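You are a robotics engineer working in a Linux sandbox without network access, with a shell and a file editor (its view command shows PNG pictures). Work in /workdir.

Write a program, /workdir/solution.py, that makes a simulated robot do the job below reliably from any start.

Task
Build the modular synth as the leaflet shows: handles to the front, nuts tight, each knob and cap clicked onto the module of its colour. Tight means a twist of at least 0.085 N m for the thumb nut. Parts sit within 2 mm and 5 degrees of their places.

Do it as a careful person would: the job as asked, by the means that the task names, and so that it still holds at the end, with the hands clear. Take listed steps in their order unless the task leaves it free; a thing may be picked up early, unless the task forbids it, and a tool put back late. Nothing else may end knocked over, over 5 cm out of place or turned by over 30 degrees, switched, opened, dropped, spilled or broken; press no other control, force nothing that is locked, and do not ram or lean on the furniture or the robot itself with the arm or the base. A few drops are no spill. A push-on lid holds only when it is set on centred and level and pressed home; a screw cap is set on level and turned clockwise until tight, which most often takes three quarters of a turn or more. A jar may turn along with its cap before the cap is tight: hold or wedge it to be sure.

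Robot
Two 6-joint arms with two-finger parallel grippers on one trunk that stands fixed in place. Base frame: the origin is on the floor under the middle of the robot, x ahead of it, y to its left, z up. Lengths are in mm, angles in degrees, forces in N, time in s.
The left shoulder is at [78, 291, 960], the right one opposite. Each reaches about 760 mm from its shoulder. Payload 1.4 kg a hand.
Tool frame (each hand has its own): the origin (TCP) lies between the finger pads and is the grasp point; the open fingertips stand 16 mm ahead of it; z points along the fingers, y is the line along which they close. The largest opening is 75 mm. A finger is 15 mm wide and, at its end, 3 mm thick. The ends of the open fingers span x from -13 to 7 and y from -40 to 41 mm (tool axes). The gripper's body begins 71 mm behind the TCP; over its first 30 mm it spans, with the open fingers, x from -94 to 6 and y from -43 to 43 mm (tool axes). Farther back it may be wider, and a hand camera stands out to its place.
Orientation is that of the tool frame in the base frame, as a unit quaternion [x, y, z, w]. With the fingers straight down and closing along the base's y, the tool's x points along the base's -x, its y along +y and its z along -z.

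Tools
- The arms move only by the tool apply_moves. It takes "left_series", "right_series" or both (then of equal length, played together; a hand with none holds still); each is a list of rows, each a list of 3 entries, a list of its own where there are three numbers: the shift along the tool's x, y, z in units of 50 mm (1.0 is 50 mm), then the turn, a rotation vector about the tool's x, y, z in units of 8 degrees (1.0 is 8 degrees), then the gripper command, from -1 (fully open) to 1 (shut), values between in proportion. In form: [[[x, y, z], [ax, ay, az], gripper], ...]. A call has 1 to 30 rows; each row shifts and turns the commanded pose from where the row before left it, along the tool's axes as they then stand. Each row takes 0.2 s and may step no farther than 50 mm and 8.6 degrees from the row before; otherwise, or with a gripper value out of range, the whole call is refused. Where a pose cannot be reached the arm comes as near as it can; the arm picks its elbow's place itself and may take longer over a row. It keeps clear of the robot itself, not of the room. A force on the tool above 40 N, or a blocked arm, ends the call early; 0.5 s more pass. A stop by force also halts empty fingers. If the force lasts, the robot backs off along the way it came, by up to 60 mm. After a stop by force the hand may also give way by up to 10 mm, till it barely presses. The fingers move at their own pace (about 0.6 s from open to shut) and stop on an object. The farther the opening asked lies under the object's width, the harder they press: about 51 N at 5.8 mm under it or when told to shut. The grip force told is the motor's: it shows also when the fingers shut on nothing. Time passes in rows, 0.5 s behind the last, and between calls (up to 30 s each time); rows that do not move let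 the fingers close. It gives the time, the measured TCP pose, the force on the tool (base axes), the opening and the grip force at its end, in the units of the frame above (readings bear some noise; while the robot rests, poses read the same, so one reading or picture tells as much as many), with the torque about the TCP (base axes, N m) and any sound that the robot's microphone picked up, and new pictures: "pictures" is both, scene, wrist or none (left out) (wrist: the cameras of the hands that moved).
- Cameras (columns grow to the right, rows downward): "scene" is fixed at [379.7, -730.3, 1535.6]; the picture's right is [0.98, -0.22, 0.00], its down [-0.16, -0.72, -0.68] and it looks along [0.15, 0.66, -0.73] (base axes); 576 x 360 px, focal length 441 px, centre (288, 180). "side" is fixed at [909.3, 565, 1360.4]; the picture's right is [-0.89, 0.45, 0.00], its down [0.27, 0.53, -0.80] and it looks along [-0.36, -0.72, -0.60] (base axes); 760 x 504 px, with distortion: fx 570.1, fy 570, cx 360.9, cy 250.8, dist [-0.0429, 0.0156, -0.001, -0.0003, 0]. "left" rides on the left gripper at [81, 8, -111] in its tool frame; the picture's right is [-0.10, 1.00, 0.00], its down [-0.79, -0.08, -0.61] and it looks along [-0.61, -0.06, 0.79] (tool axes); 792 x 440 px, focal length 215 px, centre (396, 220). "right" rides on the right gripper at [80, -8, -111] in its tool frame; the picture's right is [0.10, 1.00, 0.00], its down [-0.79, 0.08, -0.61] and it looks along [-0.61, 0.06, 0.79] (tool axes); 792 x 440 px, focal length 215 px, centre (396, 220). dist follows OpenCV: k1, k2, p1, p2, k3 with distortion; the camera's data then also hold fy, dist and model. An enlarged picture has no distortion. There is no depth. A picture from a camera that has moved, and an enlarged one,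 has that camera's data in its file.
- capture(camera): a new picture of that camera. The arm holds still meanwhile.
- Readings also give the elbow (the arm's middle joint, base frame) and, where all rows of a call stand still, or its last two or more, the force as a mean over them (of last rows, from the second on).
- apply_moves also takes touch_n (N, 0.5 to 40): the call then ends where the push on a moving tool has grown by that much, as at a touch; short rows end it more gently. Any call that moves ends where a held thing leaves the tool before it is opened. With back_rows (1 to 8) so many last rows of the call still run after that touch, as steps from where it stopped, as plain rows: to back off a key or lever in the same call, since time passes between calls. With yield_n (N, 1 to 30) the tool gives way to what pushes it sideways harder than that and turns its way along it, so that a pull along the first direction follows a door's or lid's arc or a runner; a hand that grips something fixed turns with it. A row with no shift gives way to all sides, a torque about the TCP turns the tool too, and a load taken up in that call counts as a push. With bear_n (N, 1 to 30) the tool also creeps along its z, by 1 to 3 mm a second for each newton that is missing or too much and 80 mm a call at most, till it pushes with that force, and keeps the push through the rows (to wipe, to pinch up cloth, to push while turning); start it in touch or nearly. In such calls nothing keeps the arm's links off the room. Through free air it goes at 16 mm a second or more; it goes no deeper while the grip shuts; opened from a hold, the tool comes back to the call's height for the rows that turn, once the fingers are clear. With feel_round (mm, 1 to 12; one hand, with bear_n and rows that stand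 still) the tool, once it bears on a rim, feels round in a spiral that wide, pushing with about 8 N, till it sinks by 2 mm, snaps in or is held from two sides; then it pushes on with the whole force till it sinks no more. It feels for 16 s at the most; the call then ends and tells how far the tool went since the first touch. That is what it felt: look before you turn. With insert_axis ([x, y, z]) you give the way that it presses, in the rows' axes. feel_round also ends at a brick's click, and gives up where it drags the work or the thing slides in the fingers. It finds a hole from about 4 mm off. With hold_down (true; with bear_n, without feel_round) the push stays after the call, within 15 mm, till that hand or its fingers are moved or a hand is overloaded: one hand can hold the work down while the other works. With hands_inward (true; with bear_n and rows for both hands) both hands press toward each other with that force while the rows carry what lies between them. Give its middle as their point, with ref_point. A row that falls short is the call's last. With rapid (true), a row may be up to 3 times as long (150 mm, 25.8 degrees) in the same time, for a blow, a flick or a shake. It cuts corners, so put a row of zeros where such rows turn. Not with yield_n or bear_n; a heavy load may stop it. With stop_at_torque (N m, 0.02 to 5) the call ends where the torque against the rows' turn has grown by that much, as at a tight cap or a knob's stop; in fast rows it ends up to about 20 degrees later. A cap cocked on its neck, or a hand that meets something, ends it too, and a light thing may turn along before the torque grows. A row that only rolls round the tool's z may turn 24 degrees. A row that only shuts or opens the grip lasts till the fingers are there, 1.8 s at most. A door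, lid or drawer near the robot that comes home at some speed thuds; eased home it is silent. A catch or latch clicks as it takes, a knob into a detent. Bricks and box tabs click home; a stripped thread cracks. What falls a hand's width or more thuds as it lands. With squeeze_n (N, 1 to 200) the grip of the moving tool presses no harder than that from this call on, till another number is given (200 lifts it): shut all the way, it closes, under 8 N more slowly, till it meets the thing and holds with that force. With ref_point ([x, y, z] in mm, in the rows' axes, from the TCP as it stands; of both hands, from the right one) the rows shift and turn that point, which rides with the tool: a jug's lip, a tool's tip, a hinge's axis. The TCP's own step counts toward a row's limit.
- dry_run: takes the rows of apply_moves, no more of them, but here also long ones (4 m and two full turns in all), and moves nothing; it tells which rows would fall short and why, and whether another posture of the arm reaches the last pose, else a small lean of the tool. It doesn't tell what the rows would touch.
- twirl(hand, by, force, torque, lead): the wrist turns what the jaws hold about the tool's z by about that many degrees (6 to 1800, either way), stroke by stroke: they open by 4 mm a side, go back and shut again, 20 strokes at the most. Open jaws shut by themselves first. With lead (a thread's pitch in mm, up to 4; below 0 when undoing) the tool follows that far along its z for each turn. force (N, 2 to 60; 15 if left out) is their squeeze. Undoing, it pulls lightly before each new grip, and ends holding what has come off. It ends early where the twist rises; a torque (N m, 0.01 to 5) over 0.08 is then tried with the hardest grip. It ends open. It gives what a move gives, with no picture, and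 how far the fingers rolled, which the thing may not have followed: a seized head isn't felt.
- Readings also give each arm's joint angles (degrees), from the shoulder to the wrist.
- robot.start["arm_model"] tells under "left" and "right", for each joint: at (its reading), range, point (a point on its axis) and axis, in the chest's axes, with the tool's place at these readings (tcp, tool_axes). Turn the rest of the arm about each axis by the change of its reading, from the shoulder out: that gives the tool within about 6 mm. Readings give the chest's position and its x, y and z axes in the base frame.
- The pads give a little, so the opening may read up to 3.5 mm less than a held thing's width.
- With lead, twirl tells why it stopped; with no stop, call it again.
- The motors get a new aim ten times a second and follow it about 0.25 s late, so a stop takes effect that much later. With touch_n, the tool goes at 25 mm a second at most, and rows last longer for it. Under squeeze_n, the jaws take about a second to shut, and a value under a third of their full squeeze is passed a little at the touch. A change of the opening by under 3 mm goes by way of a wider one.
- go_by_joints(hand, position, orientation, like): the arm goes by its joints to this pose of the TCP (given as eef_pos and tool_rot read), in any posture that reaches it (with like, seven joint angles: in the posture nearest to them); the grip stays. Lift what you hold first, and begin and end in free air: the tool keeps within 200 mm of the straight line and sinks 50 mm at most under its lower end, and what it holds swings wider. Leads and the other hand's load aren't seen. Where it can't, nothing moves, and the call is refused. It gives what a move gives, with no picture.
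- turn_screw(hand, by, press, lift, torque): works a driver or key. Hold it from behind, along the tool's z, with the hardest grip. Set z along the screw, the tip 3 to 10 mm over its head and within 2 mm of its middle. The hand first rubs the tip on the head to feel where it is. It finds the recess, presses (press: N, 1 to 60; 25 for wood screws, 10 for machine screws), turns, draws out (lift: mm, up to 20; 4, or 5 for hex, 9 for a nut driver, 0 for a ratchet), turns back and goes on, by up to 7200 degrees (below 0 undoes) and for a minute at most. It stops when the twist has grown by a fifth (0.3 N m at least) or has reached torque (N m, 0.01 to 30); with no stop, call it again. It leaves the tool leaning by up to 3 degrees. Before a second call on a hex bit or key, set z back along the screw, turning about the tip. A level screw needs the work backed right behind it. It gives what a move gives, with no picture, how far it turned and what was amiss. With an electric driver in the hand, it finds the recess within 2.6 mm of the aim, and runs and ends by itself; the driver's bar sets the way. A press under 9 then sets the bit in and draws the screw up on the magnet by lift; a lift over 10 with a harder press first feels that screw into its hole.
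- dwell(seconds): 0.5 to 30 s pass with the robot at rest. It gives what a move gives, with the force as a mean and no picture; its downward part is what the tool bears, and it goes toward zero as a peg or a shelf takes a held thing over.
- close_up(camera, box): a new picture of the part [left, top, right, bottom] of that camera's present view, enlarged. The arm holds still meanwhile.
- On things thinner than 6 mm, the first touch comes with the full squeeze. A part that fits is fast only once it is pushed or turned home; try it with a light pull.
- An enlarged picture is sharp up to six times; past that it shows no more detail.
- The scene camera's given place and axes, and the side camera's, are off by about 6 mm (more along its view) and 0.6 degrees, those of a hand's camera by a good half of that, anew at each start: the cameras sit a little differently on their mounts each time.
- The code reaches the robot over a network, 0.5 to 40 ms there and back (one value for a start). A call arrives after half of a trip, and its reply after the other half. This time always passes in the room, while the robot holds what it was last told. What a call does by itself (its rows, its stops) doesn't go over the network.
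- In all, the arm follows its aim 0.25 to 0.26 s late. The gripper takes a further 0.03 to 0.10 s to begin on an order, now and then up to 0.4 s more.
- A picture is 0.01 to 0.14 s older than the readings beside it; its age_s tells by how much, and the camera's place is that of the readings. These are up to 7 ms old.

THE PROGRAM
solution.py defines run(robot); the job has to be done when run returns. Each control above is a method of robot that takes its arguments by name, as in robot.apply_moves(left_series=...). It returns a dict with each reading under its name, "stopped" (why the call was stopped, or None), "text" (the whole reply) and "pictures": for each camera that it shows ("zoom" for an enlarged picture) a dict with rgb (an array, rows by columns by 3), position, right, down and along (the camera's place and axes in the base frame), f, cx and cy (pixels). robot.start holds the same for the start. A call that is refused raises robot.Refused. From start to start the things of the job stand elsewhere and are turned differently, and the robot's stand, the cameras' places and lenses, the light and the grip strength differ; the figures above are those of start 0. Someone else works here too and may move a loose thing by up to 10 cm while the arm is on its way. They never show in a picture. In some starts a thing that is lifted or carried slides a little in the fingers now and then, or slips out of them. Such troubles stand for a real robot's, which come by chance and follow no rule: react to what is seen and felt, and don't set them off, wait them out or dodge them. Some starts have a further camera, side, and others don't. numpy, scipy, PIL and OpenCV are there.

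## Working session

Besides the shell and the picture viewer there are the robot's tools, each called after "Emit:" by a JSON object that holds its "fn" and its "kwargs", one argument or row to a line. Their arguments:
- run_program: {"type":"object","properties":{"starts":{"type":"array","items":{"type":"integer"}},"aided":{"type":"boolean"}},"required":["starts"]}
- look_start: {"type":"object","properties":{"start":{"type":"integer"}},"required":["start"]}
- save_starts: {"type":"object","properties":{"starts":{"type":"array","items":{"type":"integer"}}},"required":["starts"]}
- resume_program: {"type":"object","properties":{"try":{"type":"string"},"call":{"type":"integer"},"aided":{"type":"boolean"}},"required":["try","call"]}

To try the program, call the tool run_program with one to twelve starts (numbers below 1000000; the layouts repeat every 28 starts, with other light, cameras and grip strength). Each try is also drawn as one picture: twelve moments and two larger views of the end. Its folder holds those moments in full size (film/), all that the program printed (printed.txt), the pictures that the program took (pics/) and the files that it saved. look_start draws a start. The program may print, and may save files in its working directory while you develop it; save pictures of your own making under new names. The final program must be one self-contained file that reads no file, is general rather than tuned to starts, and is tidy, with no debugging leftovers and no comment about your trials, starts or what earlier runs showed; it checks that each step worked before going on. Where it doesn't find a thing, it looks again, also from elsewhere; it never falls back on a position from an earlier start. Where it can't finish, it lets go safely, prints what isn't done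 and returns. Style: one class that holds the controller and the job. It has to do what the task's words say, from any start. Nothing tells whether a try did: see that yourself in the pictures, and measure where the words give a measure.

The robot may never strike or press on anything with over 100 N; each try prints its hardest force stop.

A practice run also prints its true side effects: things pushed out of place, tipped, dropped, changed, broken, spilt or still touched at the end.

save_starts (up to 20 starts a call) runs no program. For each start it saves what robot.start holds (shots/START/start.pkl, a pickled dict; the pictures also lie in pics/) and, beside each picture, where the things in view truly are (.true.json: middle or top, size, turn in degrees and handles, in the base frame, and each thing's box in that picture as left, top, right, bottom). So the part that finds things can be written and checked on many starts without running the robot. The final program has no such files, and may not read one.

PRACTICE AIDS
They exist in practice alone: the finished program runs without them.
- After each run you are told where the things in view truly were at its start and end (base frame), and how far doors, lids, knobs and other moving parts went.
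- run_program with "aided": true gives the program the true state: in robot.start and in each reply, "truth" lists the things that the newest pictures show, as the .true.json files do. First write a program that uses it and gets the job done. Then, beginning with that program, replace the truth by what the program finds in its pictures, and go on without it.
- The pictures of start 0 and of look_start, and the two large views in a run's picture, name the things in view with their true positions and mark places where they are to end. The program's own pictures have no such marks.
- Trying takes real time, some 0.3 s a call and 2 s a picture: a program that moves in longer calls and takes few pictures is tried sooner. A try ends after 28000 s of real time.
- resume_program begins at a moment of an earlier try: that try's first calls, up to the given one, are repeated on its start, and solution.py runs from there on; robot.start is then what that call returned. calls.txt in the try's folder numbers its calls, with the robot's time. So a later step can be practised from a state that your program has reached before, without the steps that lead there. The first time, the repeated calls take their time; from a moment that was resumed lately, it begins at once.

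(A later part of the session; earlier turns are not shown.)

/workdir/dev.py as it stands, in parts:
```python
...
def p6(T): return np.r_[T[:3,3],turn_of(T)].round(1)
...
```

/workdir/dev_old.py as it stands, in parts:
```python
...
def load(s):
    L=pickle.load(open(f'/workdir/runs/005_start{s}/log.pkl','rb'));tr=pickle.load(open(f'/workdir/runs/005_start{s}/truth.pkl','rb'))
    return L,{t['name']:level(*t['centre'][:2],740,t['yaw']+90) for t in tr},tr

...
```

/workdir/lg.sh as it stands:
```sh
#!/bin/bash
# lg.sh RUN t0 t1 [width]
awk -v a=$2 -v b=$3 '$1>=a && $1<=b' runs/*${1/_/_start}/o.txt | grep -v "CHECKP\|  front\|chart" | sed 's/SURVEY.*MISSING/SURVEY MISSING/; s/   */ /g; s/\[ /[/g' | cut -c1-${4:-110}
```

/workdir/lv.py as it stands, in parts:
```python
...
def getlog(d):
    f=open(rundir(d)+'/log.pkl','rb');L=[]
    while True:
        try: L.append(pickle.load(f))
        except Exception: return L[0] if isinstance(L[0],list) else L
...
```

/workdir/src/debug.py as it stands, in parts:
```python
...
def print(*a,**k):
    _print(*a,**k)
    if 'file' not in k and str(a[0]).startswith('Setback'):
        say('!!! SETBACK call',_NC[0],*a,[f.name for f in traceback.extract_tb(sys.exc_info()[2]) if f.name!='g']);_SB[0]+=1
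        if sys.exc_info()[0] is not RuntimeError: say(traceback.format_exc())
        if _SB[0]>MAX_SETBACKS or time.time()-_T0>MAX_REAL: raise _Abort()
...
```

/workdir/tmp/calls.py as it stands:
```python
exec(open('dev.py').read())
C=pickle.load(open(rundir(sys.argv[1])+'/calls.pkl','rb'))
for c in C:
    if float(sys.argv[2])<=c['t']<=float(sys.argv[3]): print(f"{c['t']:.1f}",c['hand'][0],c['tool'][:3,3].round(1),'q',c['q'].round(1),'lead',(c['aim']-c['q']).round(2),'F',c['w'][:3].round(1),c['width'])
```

```bash
cd /workdir; ./lg.sh 031_65 835 925 120 | grep -v "PLAN" | cut -c1-115 | tail -62; grep -h "NOTE undo" runs/031_start*/o.txt | cut -c10-150
```

```text
836 grasped nut l [472. 295. 759.] h0 l21 F [0.6, -0.1, 1.7] Tz 0.01 w 12.9 elb 107.0
836 in hand [2.1 -0.2 0.9 0.2 -0.7 0. ]
837 #309 l nut sh 0.96 n 117 sur 1.4 d [1. -0.1 0.5 0.1 0.3 0. ]
841 #310 l case sh 0.83 n 5469 sur 2.0 d [-0.8 2. 0.3 -0.2 -0.3 0.5]
841 #311 l nut sh 0.96 n 116 sur 0.4 d [0.3 -0.2 -0.3 0.1 0.1 0. ]
841 #312 l red module sh 0.99 n 365 sur 1.4 d [0. 0.4 0.3 0.3 0.4 -0.2]
841 #313 l blue module sh 0.88 n 1584 sur 0.8 d [0. -0.3 0.2 0.2 0. 0.1]
841 #314 l yellow module sh 0.86 n 648 sur 2.1 d [0.2 -0.7 0.2 -0.8 -0.3 0.1]
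841 #315 l white module sh 0.98 n 855 sur 1.4 d [-0.4 -0.7 0. 0.1 0.1 -0.2]
846 #316 l case sh 0.86 n 5854 sur 3.4 d [-0.1 -2.1 1.1 -0.3 -0.3 -0.2]
850 #317 l case sh 0.87 n 5873 sur 1.2 d [-0.4 0.3 -0.7 0. -0.1 -0.1]
853 #318 l case sh 0.88 n 5909 sur 0.9 d [-0.3 -0.5 0.3 -0.1 -0. 0. ]
856 #319 l case sh 0.87 n 5884 sur 0.7 d [-0.2 0.1 -0.2 -0.1 -0.1 -0. ]
856 #320 l nut sh 0.98 n 118 sur 0.2 d [0.1 -0.1 -0.1 0. 0.1 0. ]
861 lowered 2.6 [0. -0.3] l [514. 48. 816.] h-32 l21 F [-7.8, 3.9, 8.2] Tz -0.02 w 12.8 elb 65.0
861 #321 l case sh 0.89 n 5932 sur 2.2 d [-0.1 0.2 -2. 0. 0. 0. ]
861 #322 l nut sh 0.97 n 117 sur 0.5 d [-0.1 0. -0. 0.4 0.6 0. ]
861 misfit [0.8 4.1]
870 STROKES left 8 [513. 46. 817.] h28 l24
878 #323 l nut sh 0.97 n 179 sur 0.6 d [-0.2 -0.7 0.8 -0.5 -0. -0.1]
880 #324 l nut sh 0.98 n 187 sur 0.9 d [-0.1 0.4 -0.7 0.1 -0. 0. ]
882 #325 l nut sh 0.98 n 193 sur 0.6 d [0. 0.2 -0.5 0.1 0. -0.1]
882 #326 l case sh 0.80 n 3103 sur 0.6 d [0.2 -0.1 -0.4 -0.1 -0. 0.1]
882 #327 l nut BAD sh 0.98 n 194 sur 5.9 d [-2.3 1.9 1. 0.2 0.1 -0. ]
882 #328 l nut sh 0.98 n 196 sur 0.8 d [-2.4 1.9 1.1 0.5 0.1 -0. ]
882 misfit [2.3 5.3]
882 !!! SETBACK call 824 Setback: the nut is not on its seat. ['attempt', 'mount', 'screw_down', 'tighten', 'inspec
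892 #329 wide left
892 #330 l case sh 0.85 n 5872 sur 1.1 d [-0. -1.8 0.1 -0.3 -0.3 -0.1]
892 SURVEY MISSING [] z 739.3
892 === MOUNT nut [61.25 25.43]
892 misfit [2.3 5.3]
900 #332 l nut sh 0.97 n 174 sur 1.3 d [2.6 -0.1 -1.4 0.1 0.2 -0.3]
902 #333 l nut sh 0.94 n 175 sur 0.7 d [0.7 -0.1 -0.4 -0. 0.1 -0.1]
903 #334 l nut sh 0.97 n 184 sur 0.9 d [0.6 0.3 -0.1 0.1 -0. -0. ]
904 #335 l nut sh 0.97 n 192 sur 1.2 d [-0.4 -0.3 -0.7 0. 0.1 0. ]
905 grasped nut l [513. 51. 817.] h-33 l19 F [-7.8, 4.2, 1.7] Tz 0.01 w 13.9 elb 61.0
905 in hand [-0.3 0.4 -0.9 0. -0.1 -0.3]
906 #336 l nut sh 0.97 n 116 sur 0.7 d [0.4 0.2 -0.2 -0.1 -0.9 0. ]
908 #337 l case BAD sh 0.39 n 2509 sur 15.2 d [2.9 1.1 8.1 -0.9 -4.2 1.5]
908 #338 l case BAD sh 0.42 n 2668 sur 15.0 d [5.3 1.9 8.3 -0.6 -5.2 2.4]
908 #339 l case BAD sh 0.81 n 5092 sur 15.0 d [3.3 6.1 11.6 1.5 -7.5 4.4]
908 !!! SETBACK call 856 Setback: the case is not seen where it was expected. ['attempt', 'mount', '_insert1', 'ins
924 #340 l nut BAD sh 0.95 n 100 sur 13.1 d [0.4 -0.3 -1.9 -3.6 16.6 -2.4]
924 #341 l nut sh 0.96 n 105 sur 4.9 d [-2.1 -0.7 -1.1 -4.2 18.8 -2.7]
 undo 15 16 19 13 10 9 12 10 10 6 9 14 13 7 8 11 13 8 11 6 7 5 10 8 8 9 8 8 6 6 | 11 8 6 9 7 7 9 8 5 5 5 6 8 2 9
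 undo 22 21 18 20 15 17 17 10 15 10 15 6 10 11 9 8 8 9 5 7 10 11 8 9 7 9 6 8 9 5 | 5 6 7 4 8 7 5 10 6 8 2 5 8 9 6
 undo 21 22 19 13 18 17 15 14 16 9 12 11 12 9 13 9 8 12 10 3 10 7 9 9 10 10 7 6 7 6 | 6 8 3 6 7 8 8 9 9 11 4 6 7 8 7
 undo 21 18 15 20 15 15 12 13 13 11 8 11 10 6 5 7 10 13 6 4 7 9 10 5 9 4 11 9 6 8 | 8 9 10 9 3 6 7 10 9 7 12 6 9 3 7
 undo 18 20 22 15 15 11 10 13 8 11 9 8 7 9 12 9 11 4 9 6 7 8 4 9 7 6 3 9 7 3 | 3 4 6 4 4 5 6 10 4 8 4 9 8 9 5
 undo 19 15 8 13 20 24 18 16 21 20 17 15 16 14 12 10 11 11 13 11 9 7 8 10 6 7 6 12 7 9 | 7 7 8 7 7 6 13 6 11 8 6 5 7 10 8
 undo 11 9 20 16 19 17 14 16 10 12 15 9 11 9 10 12 5 11 8 3 8 8 9 6 6 5 6 5 6 4 | 7 7 5 7 5 3 9 9 5 5 6 11 8 7 7
 undo 21 17 18 12 12 11 12 11 11 10 10 13 8 9 12 8 7 10 3 6 5 6 5 7 6 6 4 7 7 4 | 6 6 6 9 2 7 8 1 6 10 9 4 4 7 6
 undo 22 19 13 12 15 22 15 20 16 12 14 12 12 7 7 10 8 6 9 10 8 8 11 5 9 6 4 6 5 11 | 7 5 4 10 5 6 5 5 5 2 6 10 9 6 2
 undo 18 19 14 15 11 12 10 7 11 10 8 6 6 8 6 7 5 5 5 7 8 9 5 7 5 5 2 6 5 3 | 5 4 9 3 4 5 7 6 3 10 6 4 3 7 7
 undo 25 22 22 18 13 17 11 15 14 14 14 12 9 10 10 10 8 7 6 7 3 9 4 4 8 7 3 9 5 5 | 4 6 3 6 9 9 7 5 7 9 7 5 8 9 7
 undo 20 19 17 17 12 14 15 11 12 9 10 6 8 8 6 6 4 9 7 8 9 8 6 3 5 7 6 7 5 6 | 6 6 4 8 6 4 8 4 8 7 7 4 5 2 5
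 undo 24 18 20 20 14 17 17 9 12 12 10 10 6 9 10 5 10 6 7 10 10 8 5 7 6 7 3 7 7 5 | 9 6 3 10 4 5 5 11 5 6 8 6 11 5 5
 undo 21 20 15 14 16 13 15 15 13 12 10 11 6 11 9 11 10 7 6 9 9 7 8 6 7 6 5 5 7 10 | 9 10 5 5 7 4 7 9 4 9 6 8 7 4 6
 undo 26 22 23 19 18 20 14 16 12 9 11 8 9 8 13 9 10 7 7 7 8 9 2 4 8 8 8 10 9 6 | 4 9 8 7 10 7 5 4 10 6 8 10 8 8 7
 undo 14 14 15 21 19 14 21 12 12 12 10 9 13 12 10 7 9 8 8 11 9 4 8 6 6 10 6 5 7 7 | 7 6 6 3 8 9 6 5 9 6 7 8 8 4 5
 undo 17 16 20 11 15 14 13 13 8 10 9 12 10 11 6 8 7 10 8 10 4 7 7 6 8 3 7 4 6 3 | 2 8 6 4 4 4 2 9 9 4 6 5 6 9 5
 undo 22 18 15 14 14 11 12 12 11 9 6 12 9 5 10 9 8 9 8 7 6 4 6 10 7 8 8 6 3 5 | 8 5 5 7 7 6 7 8 6 6 8 4 4 6 4
 undo 20 17 12 13 13 13 16 9 9 8 7 13 6 10 7 10 7 5 7 10 3 6 2 6 3 6 2 7 4 9 | 5 4 5 5 5 3 7 6 2 4 7 7 6 7 5
 undo 20 15 20 15 14 12 13 13 11 12 10 9 5 5 7 6 6 6 7 8 7 9 4 8 5 7 9 6 7 9 | 7 5 4 4 5 8 8 4 8 5 4 7 4 12 2
 undo 18 21 16 14 14 14 16 11 9 12 11 9 11 12 7 5 8 10 7 6 7 12 6 8 7 9 5 3 9 6 | 9 6 8 6 5 8 6 7 7 4 5 7 5 9 7
 undo 21 21 21 19 15 16 17 12 12 9 12 10 7 10 9 11 12 10 8 8 10 12 11 6 7 5 7 11 11 8 | 7 10 10 5 6 4 8 5 10 8 9 9 9 5 12
 undo 17 21 15 14 13 15 14 14 11 7 10 12 9 5 5 6 8 8 7 14 5 6 8 3 6 7 9 8 8 10 | 4 11 7 12 9 6 8 5 3 7 7 3 8 5 6
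 undo 21 22 23 22 17 16 17 12 14 10 18 11 11 9 8 7 6 11 9 6 12 12 9 11 5 7 8 10 7 7 | 6 5 6 12 7 9 7 8 10 10 9 9 10 9 9
```

```bash
cd /workdir && cat > tmp/c2.py <<'EOF'
exec(open('dev.py').read())
L=getlog('031_65')
for i in [322,323,324,325,326,327,328,330,332,333,335]:
    e=L[i];C=[Q for n,Q in e['others'] if n=='case'];C=C[0] if C else e['cam']@e['guess']
    N=e['cam']@e['guess'] if e['name']=='nut' else min([Q for n,Q in e['others'] if n=='nut'],key=lambda Q:norm((inv(C)@Q)[:2,3]-[61,25]))
    print(i,e['t'],e['name'],'guess',e['guess'][:3,3].round(1),'fit',e['pose'][:3,3].round(1),'nut in case',(inv(C)@N)[:3,3].round(1),(inv(C)@N)[:2,2].round(3),'case',p6(C)[[0,1,5]])
EOF
python tmp/c2.py; python lv.py 031_65 3 0.55 325 326 327
```

```text
322 861.0 nut guess [  1.8 -19.6 147.3] fit [  1.8 -19.6 147.2] nut in case [61.4 24.6 58.2] [-0.  0.] case [461.1   9.4  13.1]
323 878.1 nut guess [  4.8 -60.6 167.6] fit [  4.3 -60.1 166.8] nut in case [61.4 24.6 58.2] [ 0. -0.] case [461.1   9.4  13.1]
324 880.0 nut guess [  2.5 -35.9 155.7] fit [  2.9 -36.5 156.1] nut in case [61.3 24.6 58.5] [0.01 0.  ] case [461.    9.1  13. ]
325 881.7 nut guess [  1.6 -19.1 148.2] fit [  1.8 -19.4 148.5] nut in case [61.3 24.6 58.3] [0.01 0.  ] case [460.9   9.3  13.1]
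326 881.7 case guess [ -13.6 -101.1  119.4] fit [ -13.8 -101.4  119.7] nut in case [61.3 24.6 58.1] [0.01 0.  ] case [460.8   9.4  13. ]
327 881.7 nut guess [  1.8 -19.4 148.4] fit [  4.5 -19.3 146.8] nut in case [61.3 24.6 58.3] [0.01 0.  ] case [460.9   9.4  13.1]
328 881.7 nut guess [  1.8 -19.4 148.4] fit [  4.5 -19.2 146.7] nut in case [61.3 24.6 58.3] [0.01 0.  ] case [460.9   9.4  13.1]
330 892.2 case guess [ -50.  -152.2  240.2] fit [ -51.8 -151.8  240.5] nut in case [59.5 27.  59.4] [ 0.01 -0.01] case [460.9   9.4  13.1]
332 899.7 nut guess [ -0.5 -57.6 169. ] fit [  0.9 -57.6 171.5] nut in case [59.5 27.  59.4] [ 0.01 -0.01] case [460.7   9.5  13.1]
333 901.6 nut guess [  2.1 -29.6 158.9] fit [  2.4 -29.5 159.7] nut in case [59.9 27.  59. ] [ 0.01 -0.01] case [461.9   9.6  12.8]
335 904.1 nut guess [  1.7 -17.5 148.3] fit [  1.2 -18.2 148.6] nut in case [60.  27.1 59. ] [ 0.01 -0.01] case [462.3   9.8  12.7]
```

View /workdir/tmp/a.png

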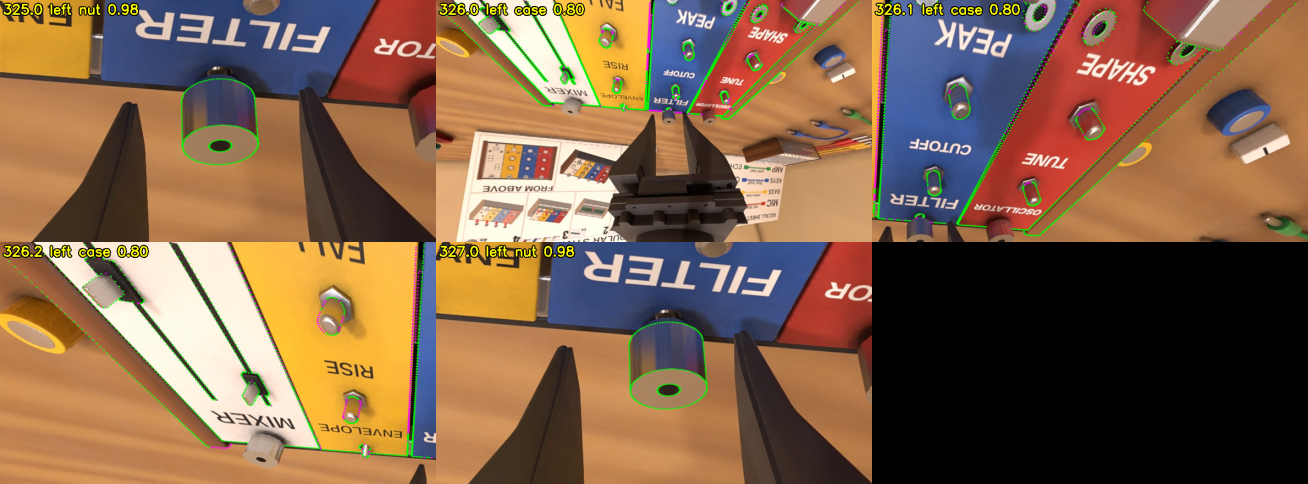

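```bash
cd /workdir && python tmp/calls.py 031_65 877 925 | cut -c1-175; python ov.py 031_67 | grep -B1 -A3 "not on its" | cut -c1-200; t=$(grep "not on its" runs/031_start67/o.txt | cut -d' ' -f1); ./lg.sh 031_67 $((t-8)) $((t+12)); ls runs/031_start65/pics | tail -3; cat runs/031_start65/pics/$(ls runs/031_start65/pics | grep json | tail -1) | tr -d ' \n' | cut -c1-400
```

```text
878.1 l [516.4  43.5 862.6] q [-32.3  56.9  46.6  65.   19.7  58.7] lead [-0.06 -0.28  1.04 -0.44  0.33  0.41] F [ 2.6 -0.7 -0.1] 32.8
880.0 l [514.3  45.2 835.6] q [-32.3  57.   52.5  59.4  19.7  58.6] lead [ 0.3   0.44  0.22 -0.47 -0.94 -0.36] F [-0.2 -0.3  1.7] 32.8
881.7 l [512.5  46.1 817.1] q [-32.3  57.5  55.7  56.   19.5  58.7] lead [ 0.32  0.53 -0.31 -0.32 -0.87 -0.72] F [-1.  -0.6  1.3] 32.8
884.7 l [512.8  45.1 815.8] q [-32.3  57.8  55.6  55.8  19.3  58.7] lead [ 0.   -0.26  0.09  0.23  0.24  0.01] F [ 3.2 -1.4 -0.9] 32.8
886.0 l [512.3  45.3 815.2] q [-32.3  58.   55.2  56.2  19.3  58.8] lead [ 0.   -0.48  0.44 -0.18  0.24 -0.11] F [ 0.7  0.  -0.7] 39.7
887.9 l [510.8  46.1 831.7] q [-32.3  57.3  52.7  59.9  19.3  58.7] lead [ 0.06 -0.44 -0.28  0.39  0.22 -0.06] F [ 2.7 -2.  -2.1] 39.7
889.2 l [509.7  47.4 841.3] q [-32.2  56.7  51.7  61.6  19.3  58.7] lead [ 0.01  0.03 -0.95  0.91  0.22 -0.07] F [ 0.7 -0.7 -2.2] 59.9
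892.2 l [460.3  58.8 921.9] q [-32.2  35.1  71.7  54.3   6.8  21.4] lead [ 0.16 -0.4   0.89 -1.12 -0.47 -0.82] F [ 3.9 -2.6 -0.6] 3.7
899.7 l [514.8  49.2 862.1] q [-29.2  52.3  55.6  53.6  -2.4  -2.2] lead [ 0.06 -0.05  0.8  -0.86 -0.37 -0.36] F [-7.8  4.4 -1.2] 33.3
901.6 l [510.7  51.4 832.8] q [-29.2  53.6  59.7  49.3  -2.5  -2.3] lead [-0.08  0.46 -0.37 -0.68  0.09 -0.42] F [-8.   3.8  0.7] 33.3
902.7 l [514.2  50.1 835.1] q [-29.2  53.9  58.8  49.2  -2.3  -2.4] lead [-0.11  0.42 -0.39  0.1   0.12 -0.5 ] F [-8.9  4.1  0.6] 33.3
904.1 l [513.2  50.8 816.7] q [-29.2  54.9  61.2  46.2  -2.3  -2.7] lead [-0.08  0.37 -0.26 -0.27 -0.02 -0.32] F [-1.  -0.7  2.5] 33.3
905.1 l [513.3  50.6 816.6] q [-29.2  54.9  61.3  46.   -2.4  -2.7] lead [-0.08  0.36 -0.44 -0.05  0.12 -0.28] F [-7.8  4.2  1.7] 13.9
906.5 l [512.8  50.9 821.7] q [-29.2  54.5  60.8  47.   -2.4  -2.8] lead [-0.02 -0.75 -1.47  2.23  0.13 -0.19] F [ -0.1  -0.3 -13.4] 13.9
907.9 l [506.   56.5 835.8] q [-29.2  54.4  57.3  53.2  -1.9  -2.9] lead [ 0.11 -0.89 -0.55 -1.28 -1.27  0.35] F [  8.   -5.7 -13.7] 14.0
919.2 l [501.8  59.6 848.3] q [-29.1  54.5  54.2  57.9  -1.7  -3. ] lead [ 0.12 -0.89  0.41 -0.99 -0.74  0.44] F [ -6.3   1.5 -17.7] 14.2
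924.3 l [474.3 387.8 810.2] q [ 14.7  28.2 114.    8.9  -9.2   2.3] lead [ 0.78  1.99  1.51  7.51  8.34 -1.83] F [-1.3 -6.1 31.4] 13.0
343 yellow: <yellow l h19 l16 e58> v1.4e99[1.3 4.3][2 2.2] v-1.3e96x[2.4 1.3]
  !!! 405 c531 the yellow module is not on its seat [ mount settle inspect]
  414 survey missing []
414 yellow:[2.4 1.3] <yellow l h-3 l12 e96>x v1.2e97[0.6 2.2][0.3 1.1]
447 white: <white r h96 l12 e99>x v-1.0e66[1.3 0 ][1.6 0.4]
400 lowered -1.3 [0.8 -0.5] l [370. 91. 818.] h-3 l10 F [3.4, -1.5, 7.9] Tz -0.03 w 11.5 elb 96.0
405 #227 l case sh 0.85 n 2633 sur 1.3 d [0.1 -1. 1. -0.2 -0.1 -0.1]
405 #228 l yellow module BAD sh 0.97 n 848 sur 9.1 d [-1.9 -0.3 -1.4 -0. 2.1 -0. ]
405 #229 l yellow module sh 0.90 n 783 sur 0.9 d [-3. 0.5 -0.5 0.4 2.7 0.3]
405 misfit [2.4 1.3]
405 !!! SETBACK call 531 Setback: the yellow module is not on its seat. ['attempt', 'mount', 'settle', 'inspec
414 #230 wide left
414 #231 l case sh 0.86 n 2524 sur 1.0 d [0.7 0.8 -0.8 -0.3 0. 0.2]
414 #232 l white module sh 0.95 n 760 sur 1.2 d [-1.6 -1.1 0.3 0. 0.1 -0.1]
414 SURVEY MISSING [] z 742.2
414 === MOUNT yellow module [0. -25.43]
414 misfit [2.4 1.3]
414 PLAN yellow module [370. 46.] 0.1 left [371. 92. 819.] h-2 l11 rest None
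919_zoom.png
920_zoom.json
920_zoom.png
{"position":[461.1,322.6,835.8],"right":[-0.0322,0.9912,0.1283],"down":[0.1663,-0.1213,0.9786],"along":[0.9855,0.0529,-0.1609],"f":1291.0,"cx":381.6,"cy":328.9,"age_s":0.037}
```

```bash
cd /workdir && cat > tmp/c3.py <<'EOF'
exec(open('dev.py').read())
F=[];G=[]
for d in sorted(glob.glob('runs/029*')+glob.glob('runs/031*')+glob.glob('runs/028*')):
    C=pickle.load(open(d+'/calls.pkl','rb'))
    for a,c in zip(C,C[1:]):
        dz=c['tool'][2,3]-a['tool'][2,3]
        if a['hand']==c['hand'] and 3<dz<30 and abs(a['width']-c['width'])<1 and norm((c['tool']-a['tool'])[:2,3])<12: F.append((c['w'][2],d[5:],round(c['t']),c['width'],round(c['q'][2])))
F.sort();print(len(F));[print(f) for f in F[:14]]
EOF
python tmp/c3.py; python ov.py 031_11 | grep -v survey | tail -22 | cut -c1-220
```

```text
1006
(np.float64(-22.3), '031_start65', 968, 15.4, 113)
(np.float64(-22.1), '031_start65', 971, 16.3, 111)
(np.float64(-22.0), '031_start65', 969, 15.8, 112)
(np.float64(-20.7), '031_start65', 964, 13.7, 112)
(np.float64(-20.4), '031_start65', 966, 14.5, 113)
(np.float64(-17.7), '031_start65', 919, 14.2, 54)
(np.float64(-15.7), '031_start65', 960, 13.1, 112)
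(np.float64(-13.7), '031_start65', 908, 14.0, 57)
(np.float64(-13.4), '031_start65', 906, 13.9, 61)
(np.float64(-11.6), '031_start65', 958, 13.0, 113)
(np.float64(-11.4), '031_start65', 939, 13.1, 136)
(np.float64(-8.3), '031_start65', 956, 13.3, 113)
(np.float64(-5.4), '031_start63', 247, 13.1, 64)
(np.float64(-5.2), '031_start62', 302, 13.3, 59)
346 nut: <nut r h15 l20 e125>
368 NOTE #253
  !!! 368 c532 INJECTED tip [_ mount _insert1]x10
375 nut: <nut~2 r h-35 l44 e141> v5.2e114xxxxx
632 cap: <cap r h-6 l12 e110>
652 NOTE #337
  !!! 652 c731 INJECTED tip [_ mount _insert1]xxxx
659 cap: <cap~1 r h108 l-12 e112> v0.1e102 <cap~1 l h-76 l44 e79>x v3.9e71xxxx
832 red knob: <red r h60 l28 e141>
856 NOTE #430
  !!! 856 c894 INJECTED tip [_ mount _insert1]xxxx
864 red knob: <red~2 l h-69 l12 e92> v-1.9e83 <red~2 l h-61 l44 e114> v1.2e103xxxx
987 cap: <cap l h105 l28 e140>
1008 NOTE #487
  !!! 1008 c1042 INJECTED tip [_ mount _insert1]x
1016 cap:xxx
  !!! 1028 c1072 the cap is not seen where it was expected [_ mount fetch pick grasp straddle track]
1040 cap:
  !!! 1060 c1091 something is in the way to the cap [_ mount fetch shift pick grasp straddle hover insist]
1073 cap:
  !!! 1093 c1110 something is in the way to the cap [_ mount fetch shift pick grasp straddle hover insist]
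1108 END calls 1119 real 1652
```

```bash
cd /workdir && ./lg.sh 031_11 1008 1062 | cut -c1-105 | grep -v "case sh\|module sh"; python lv.py 031_11 4 0.42 487 $(awk '$1>=1008 && $1<=1062 && $4 ~ /^cap/ {print substr($2,2)}' runs/031_start11/o.txt | sed -n '1p;2p;3p;5p;8p;11p;$p')
```

```text
1008 #487 pic tipped
1008 NOTE #487
1008 !!! SETBACK call 1042 Setback: INJECTED tip. ['_attempt', 'mount', '_insert1']
1016 #488 wide left
1016 #491 l cap sh 0.92 n 35 sur 0.3 d [-9.9 -0.8 0.2 -0. 0. -13.6]
1016 #492 l cap BAD sh 0.41 n 34 sur 0.3 d [-4.8 5.3 0.2 -0. 0. -13.5]
1016 #493 l cap~1 sh 0.92 n 35 sur 1.5 d [-9.9 -0.8 0.2 -0. 0. 76.4]
1016 #494 l cap~1 sh 0.92 n 35 sur 0.3 d [-9.9 -0.8 0.2 -0. 0. -13.6]
1016 #495 l cap~2 sh 0.92 n 35 sur 0.3 d [-7.6 -4.9 0. -0. 0. -13.7]
1016 #496 l cap~2 sh 0.92 n 36 sur 0.3 d [-9.9 -1.1 0.1 -0. 0. -13.6]
1016 #497 l cap~2 sh 0.85 n 36 sur 0.3 d [-7.6 -4.9 0. -0. 0. -13.7]
1016 #498 l cap~2 sh 0.92 n 36 sur 0.3 d [-9.9 -1.1 0.1 -0. 0. -13.6]
1016 #499 l cap~3 sh 0.92 n 36 sur 0.3 d [-7.2 -1.7 0.2 -0. 0. -13.6]
1016 #500 l cap~3 sh 0.92 n 36 sur 0.3 d [-6.9 -2.1 0. -0. 0. -13.7]
1016 #501 l cap~3 sh 0.92 n 36 sur 0.3 d [-7.2 -1.7 0.2 -0. 0. -13.6]
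1016 #502 l cap~3 sh 0.92 n 36 sur 0.3 d [-6.9 -2. 0. -0. 0. -13.7]
1016 SURVEY MISSING [] z 742.6
1016 === MOUNT cap [-8. -11.]
1016 PLAN cap [256. 369.] 1.4 left [256. 369. 762.] h-104 l4 rest None
1028 #504 l cap BAD sh 0.43 n 76 sur 2.2 d [-0.1 -4.6 0.6 -0.3 -0.4 -0.5]
1028 #505 l cap BAD sh 0.44 n 77 sur 2.1 d [-2.9 -5.3 0.2 -0.4 -0.7 -0.4]
1028 #506 l cap BAD sh 0.39 n 60 sur 0.9 d [-0.7 -6.3 -0.4 -0.1 0.1 0.4]
1028 !!! SETBACK call 1072 Setback: the cap is not seen where it was expected. ['_attempt', 'mount', 'fet
1040 #507 wide left
1040 #510 l cap sh 0.79 n 45 sur 0.3 d [-7. 1.5 0.1 -0. 0. -13.8]
1040 #511 l cap sh 0.71 n 62 sur 0.3 d [-4.5 -2.7 0.2 -0. 0. -14. ]
1040 #512 l cap~1 sh 0.94 n 70 sur 0.3 d [-4.5 -2.7 0.2 -0. 0. -14. ]
1040 #513 l cap~1 sh 0.79 n 45 sur 0.3 d [-7. 1.5 0.1 -0. 0. -13.8]
1040 #514 l cap~2 sh 0.95 n 62 sur 0.4 d [-4.8 -2.6 0.4 -0. 0. -14. ]
1040 #515 l cap~2 sh 0.79 n 47 sur 0.3 d [-7. 1.2 0.1 -0. 0. -13.8]
1040 #516 l cap~2 sh 0.91 n 63 sur 0.4 d [-4.8 -2.6 0.5 -0. 0. -14. ]
1040 #517 l cap~2 sh 0.79 n 47 sur 0.3 d [-7. 1.2 0.1 -0. 0. -13.8]
1040 #518 l cap~3 sh 0.78 n 46 sur 0.3 d [-4.4 0.6 0.1 -0. 0. -13.8]
1040 #519 l cap~3 sh 0.81 n 47 sur 0.3 d [-4.1 0.2 0.1 -0. 0. -13.8]
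1040 #520 l cap~3 sh 0.78 n 46 sur 0.3 d [-4.4 0.6 0.1 -0. 0. -13.8]
1040 #521 l cap~3 sh 0.81 n 47 sur 0.3 d [-4.1 0.2 0.1 -0. 0. -13.8]
1040 SURVEY MISSING [] z 742.6
1040 === MOUNT cap [-8. -11.]
1040 PLAN cap [259. 365.] 11.8 left [259. 363. 761.] h-104 l-12 rest [316. 200. 742.6 0. 0. 60. ]
1056 #523 l cap~2 sh 0.77 n 107 sur 2.8 d [0.6 -1.4 -5.4 0.2 0.1 0.3]
1058 #524 l cap~2 sh 0.73 n 130 sur 2.0 d [-1.4 -0.7 -1.8 0.4 0.3 -0.2]
1060 !!! SETBACK call 1091 Setback: something is in the way to the cap. ['_attempt', 'mount', 'fetch', 's
```

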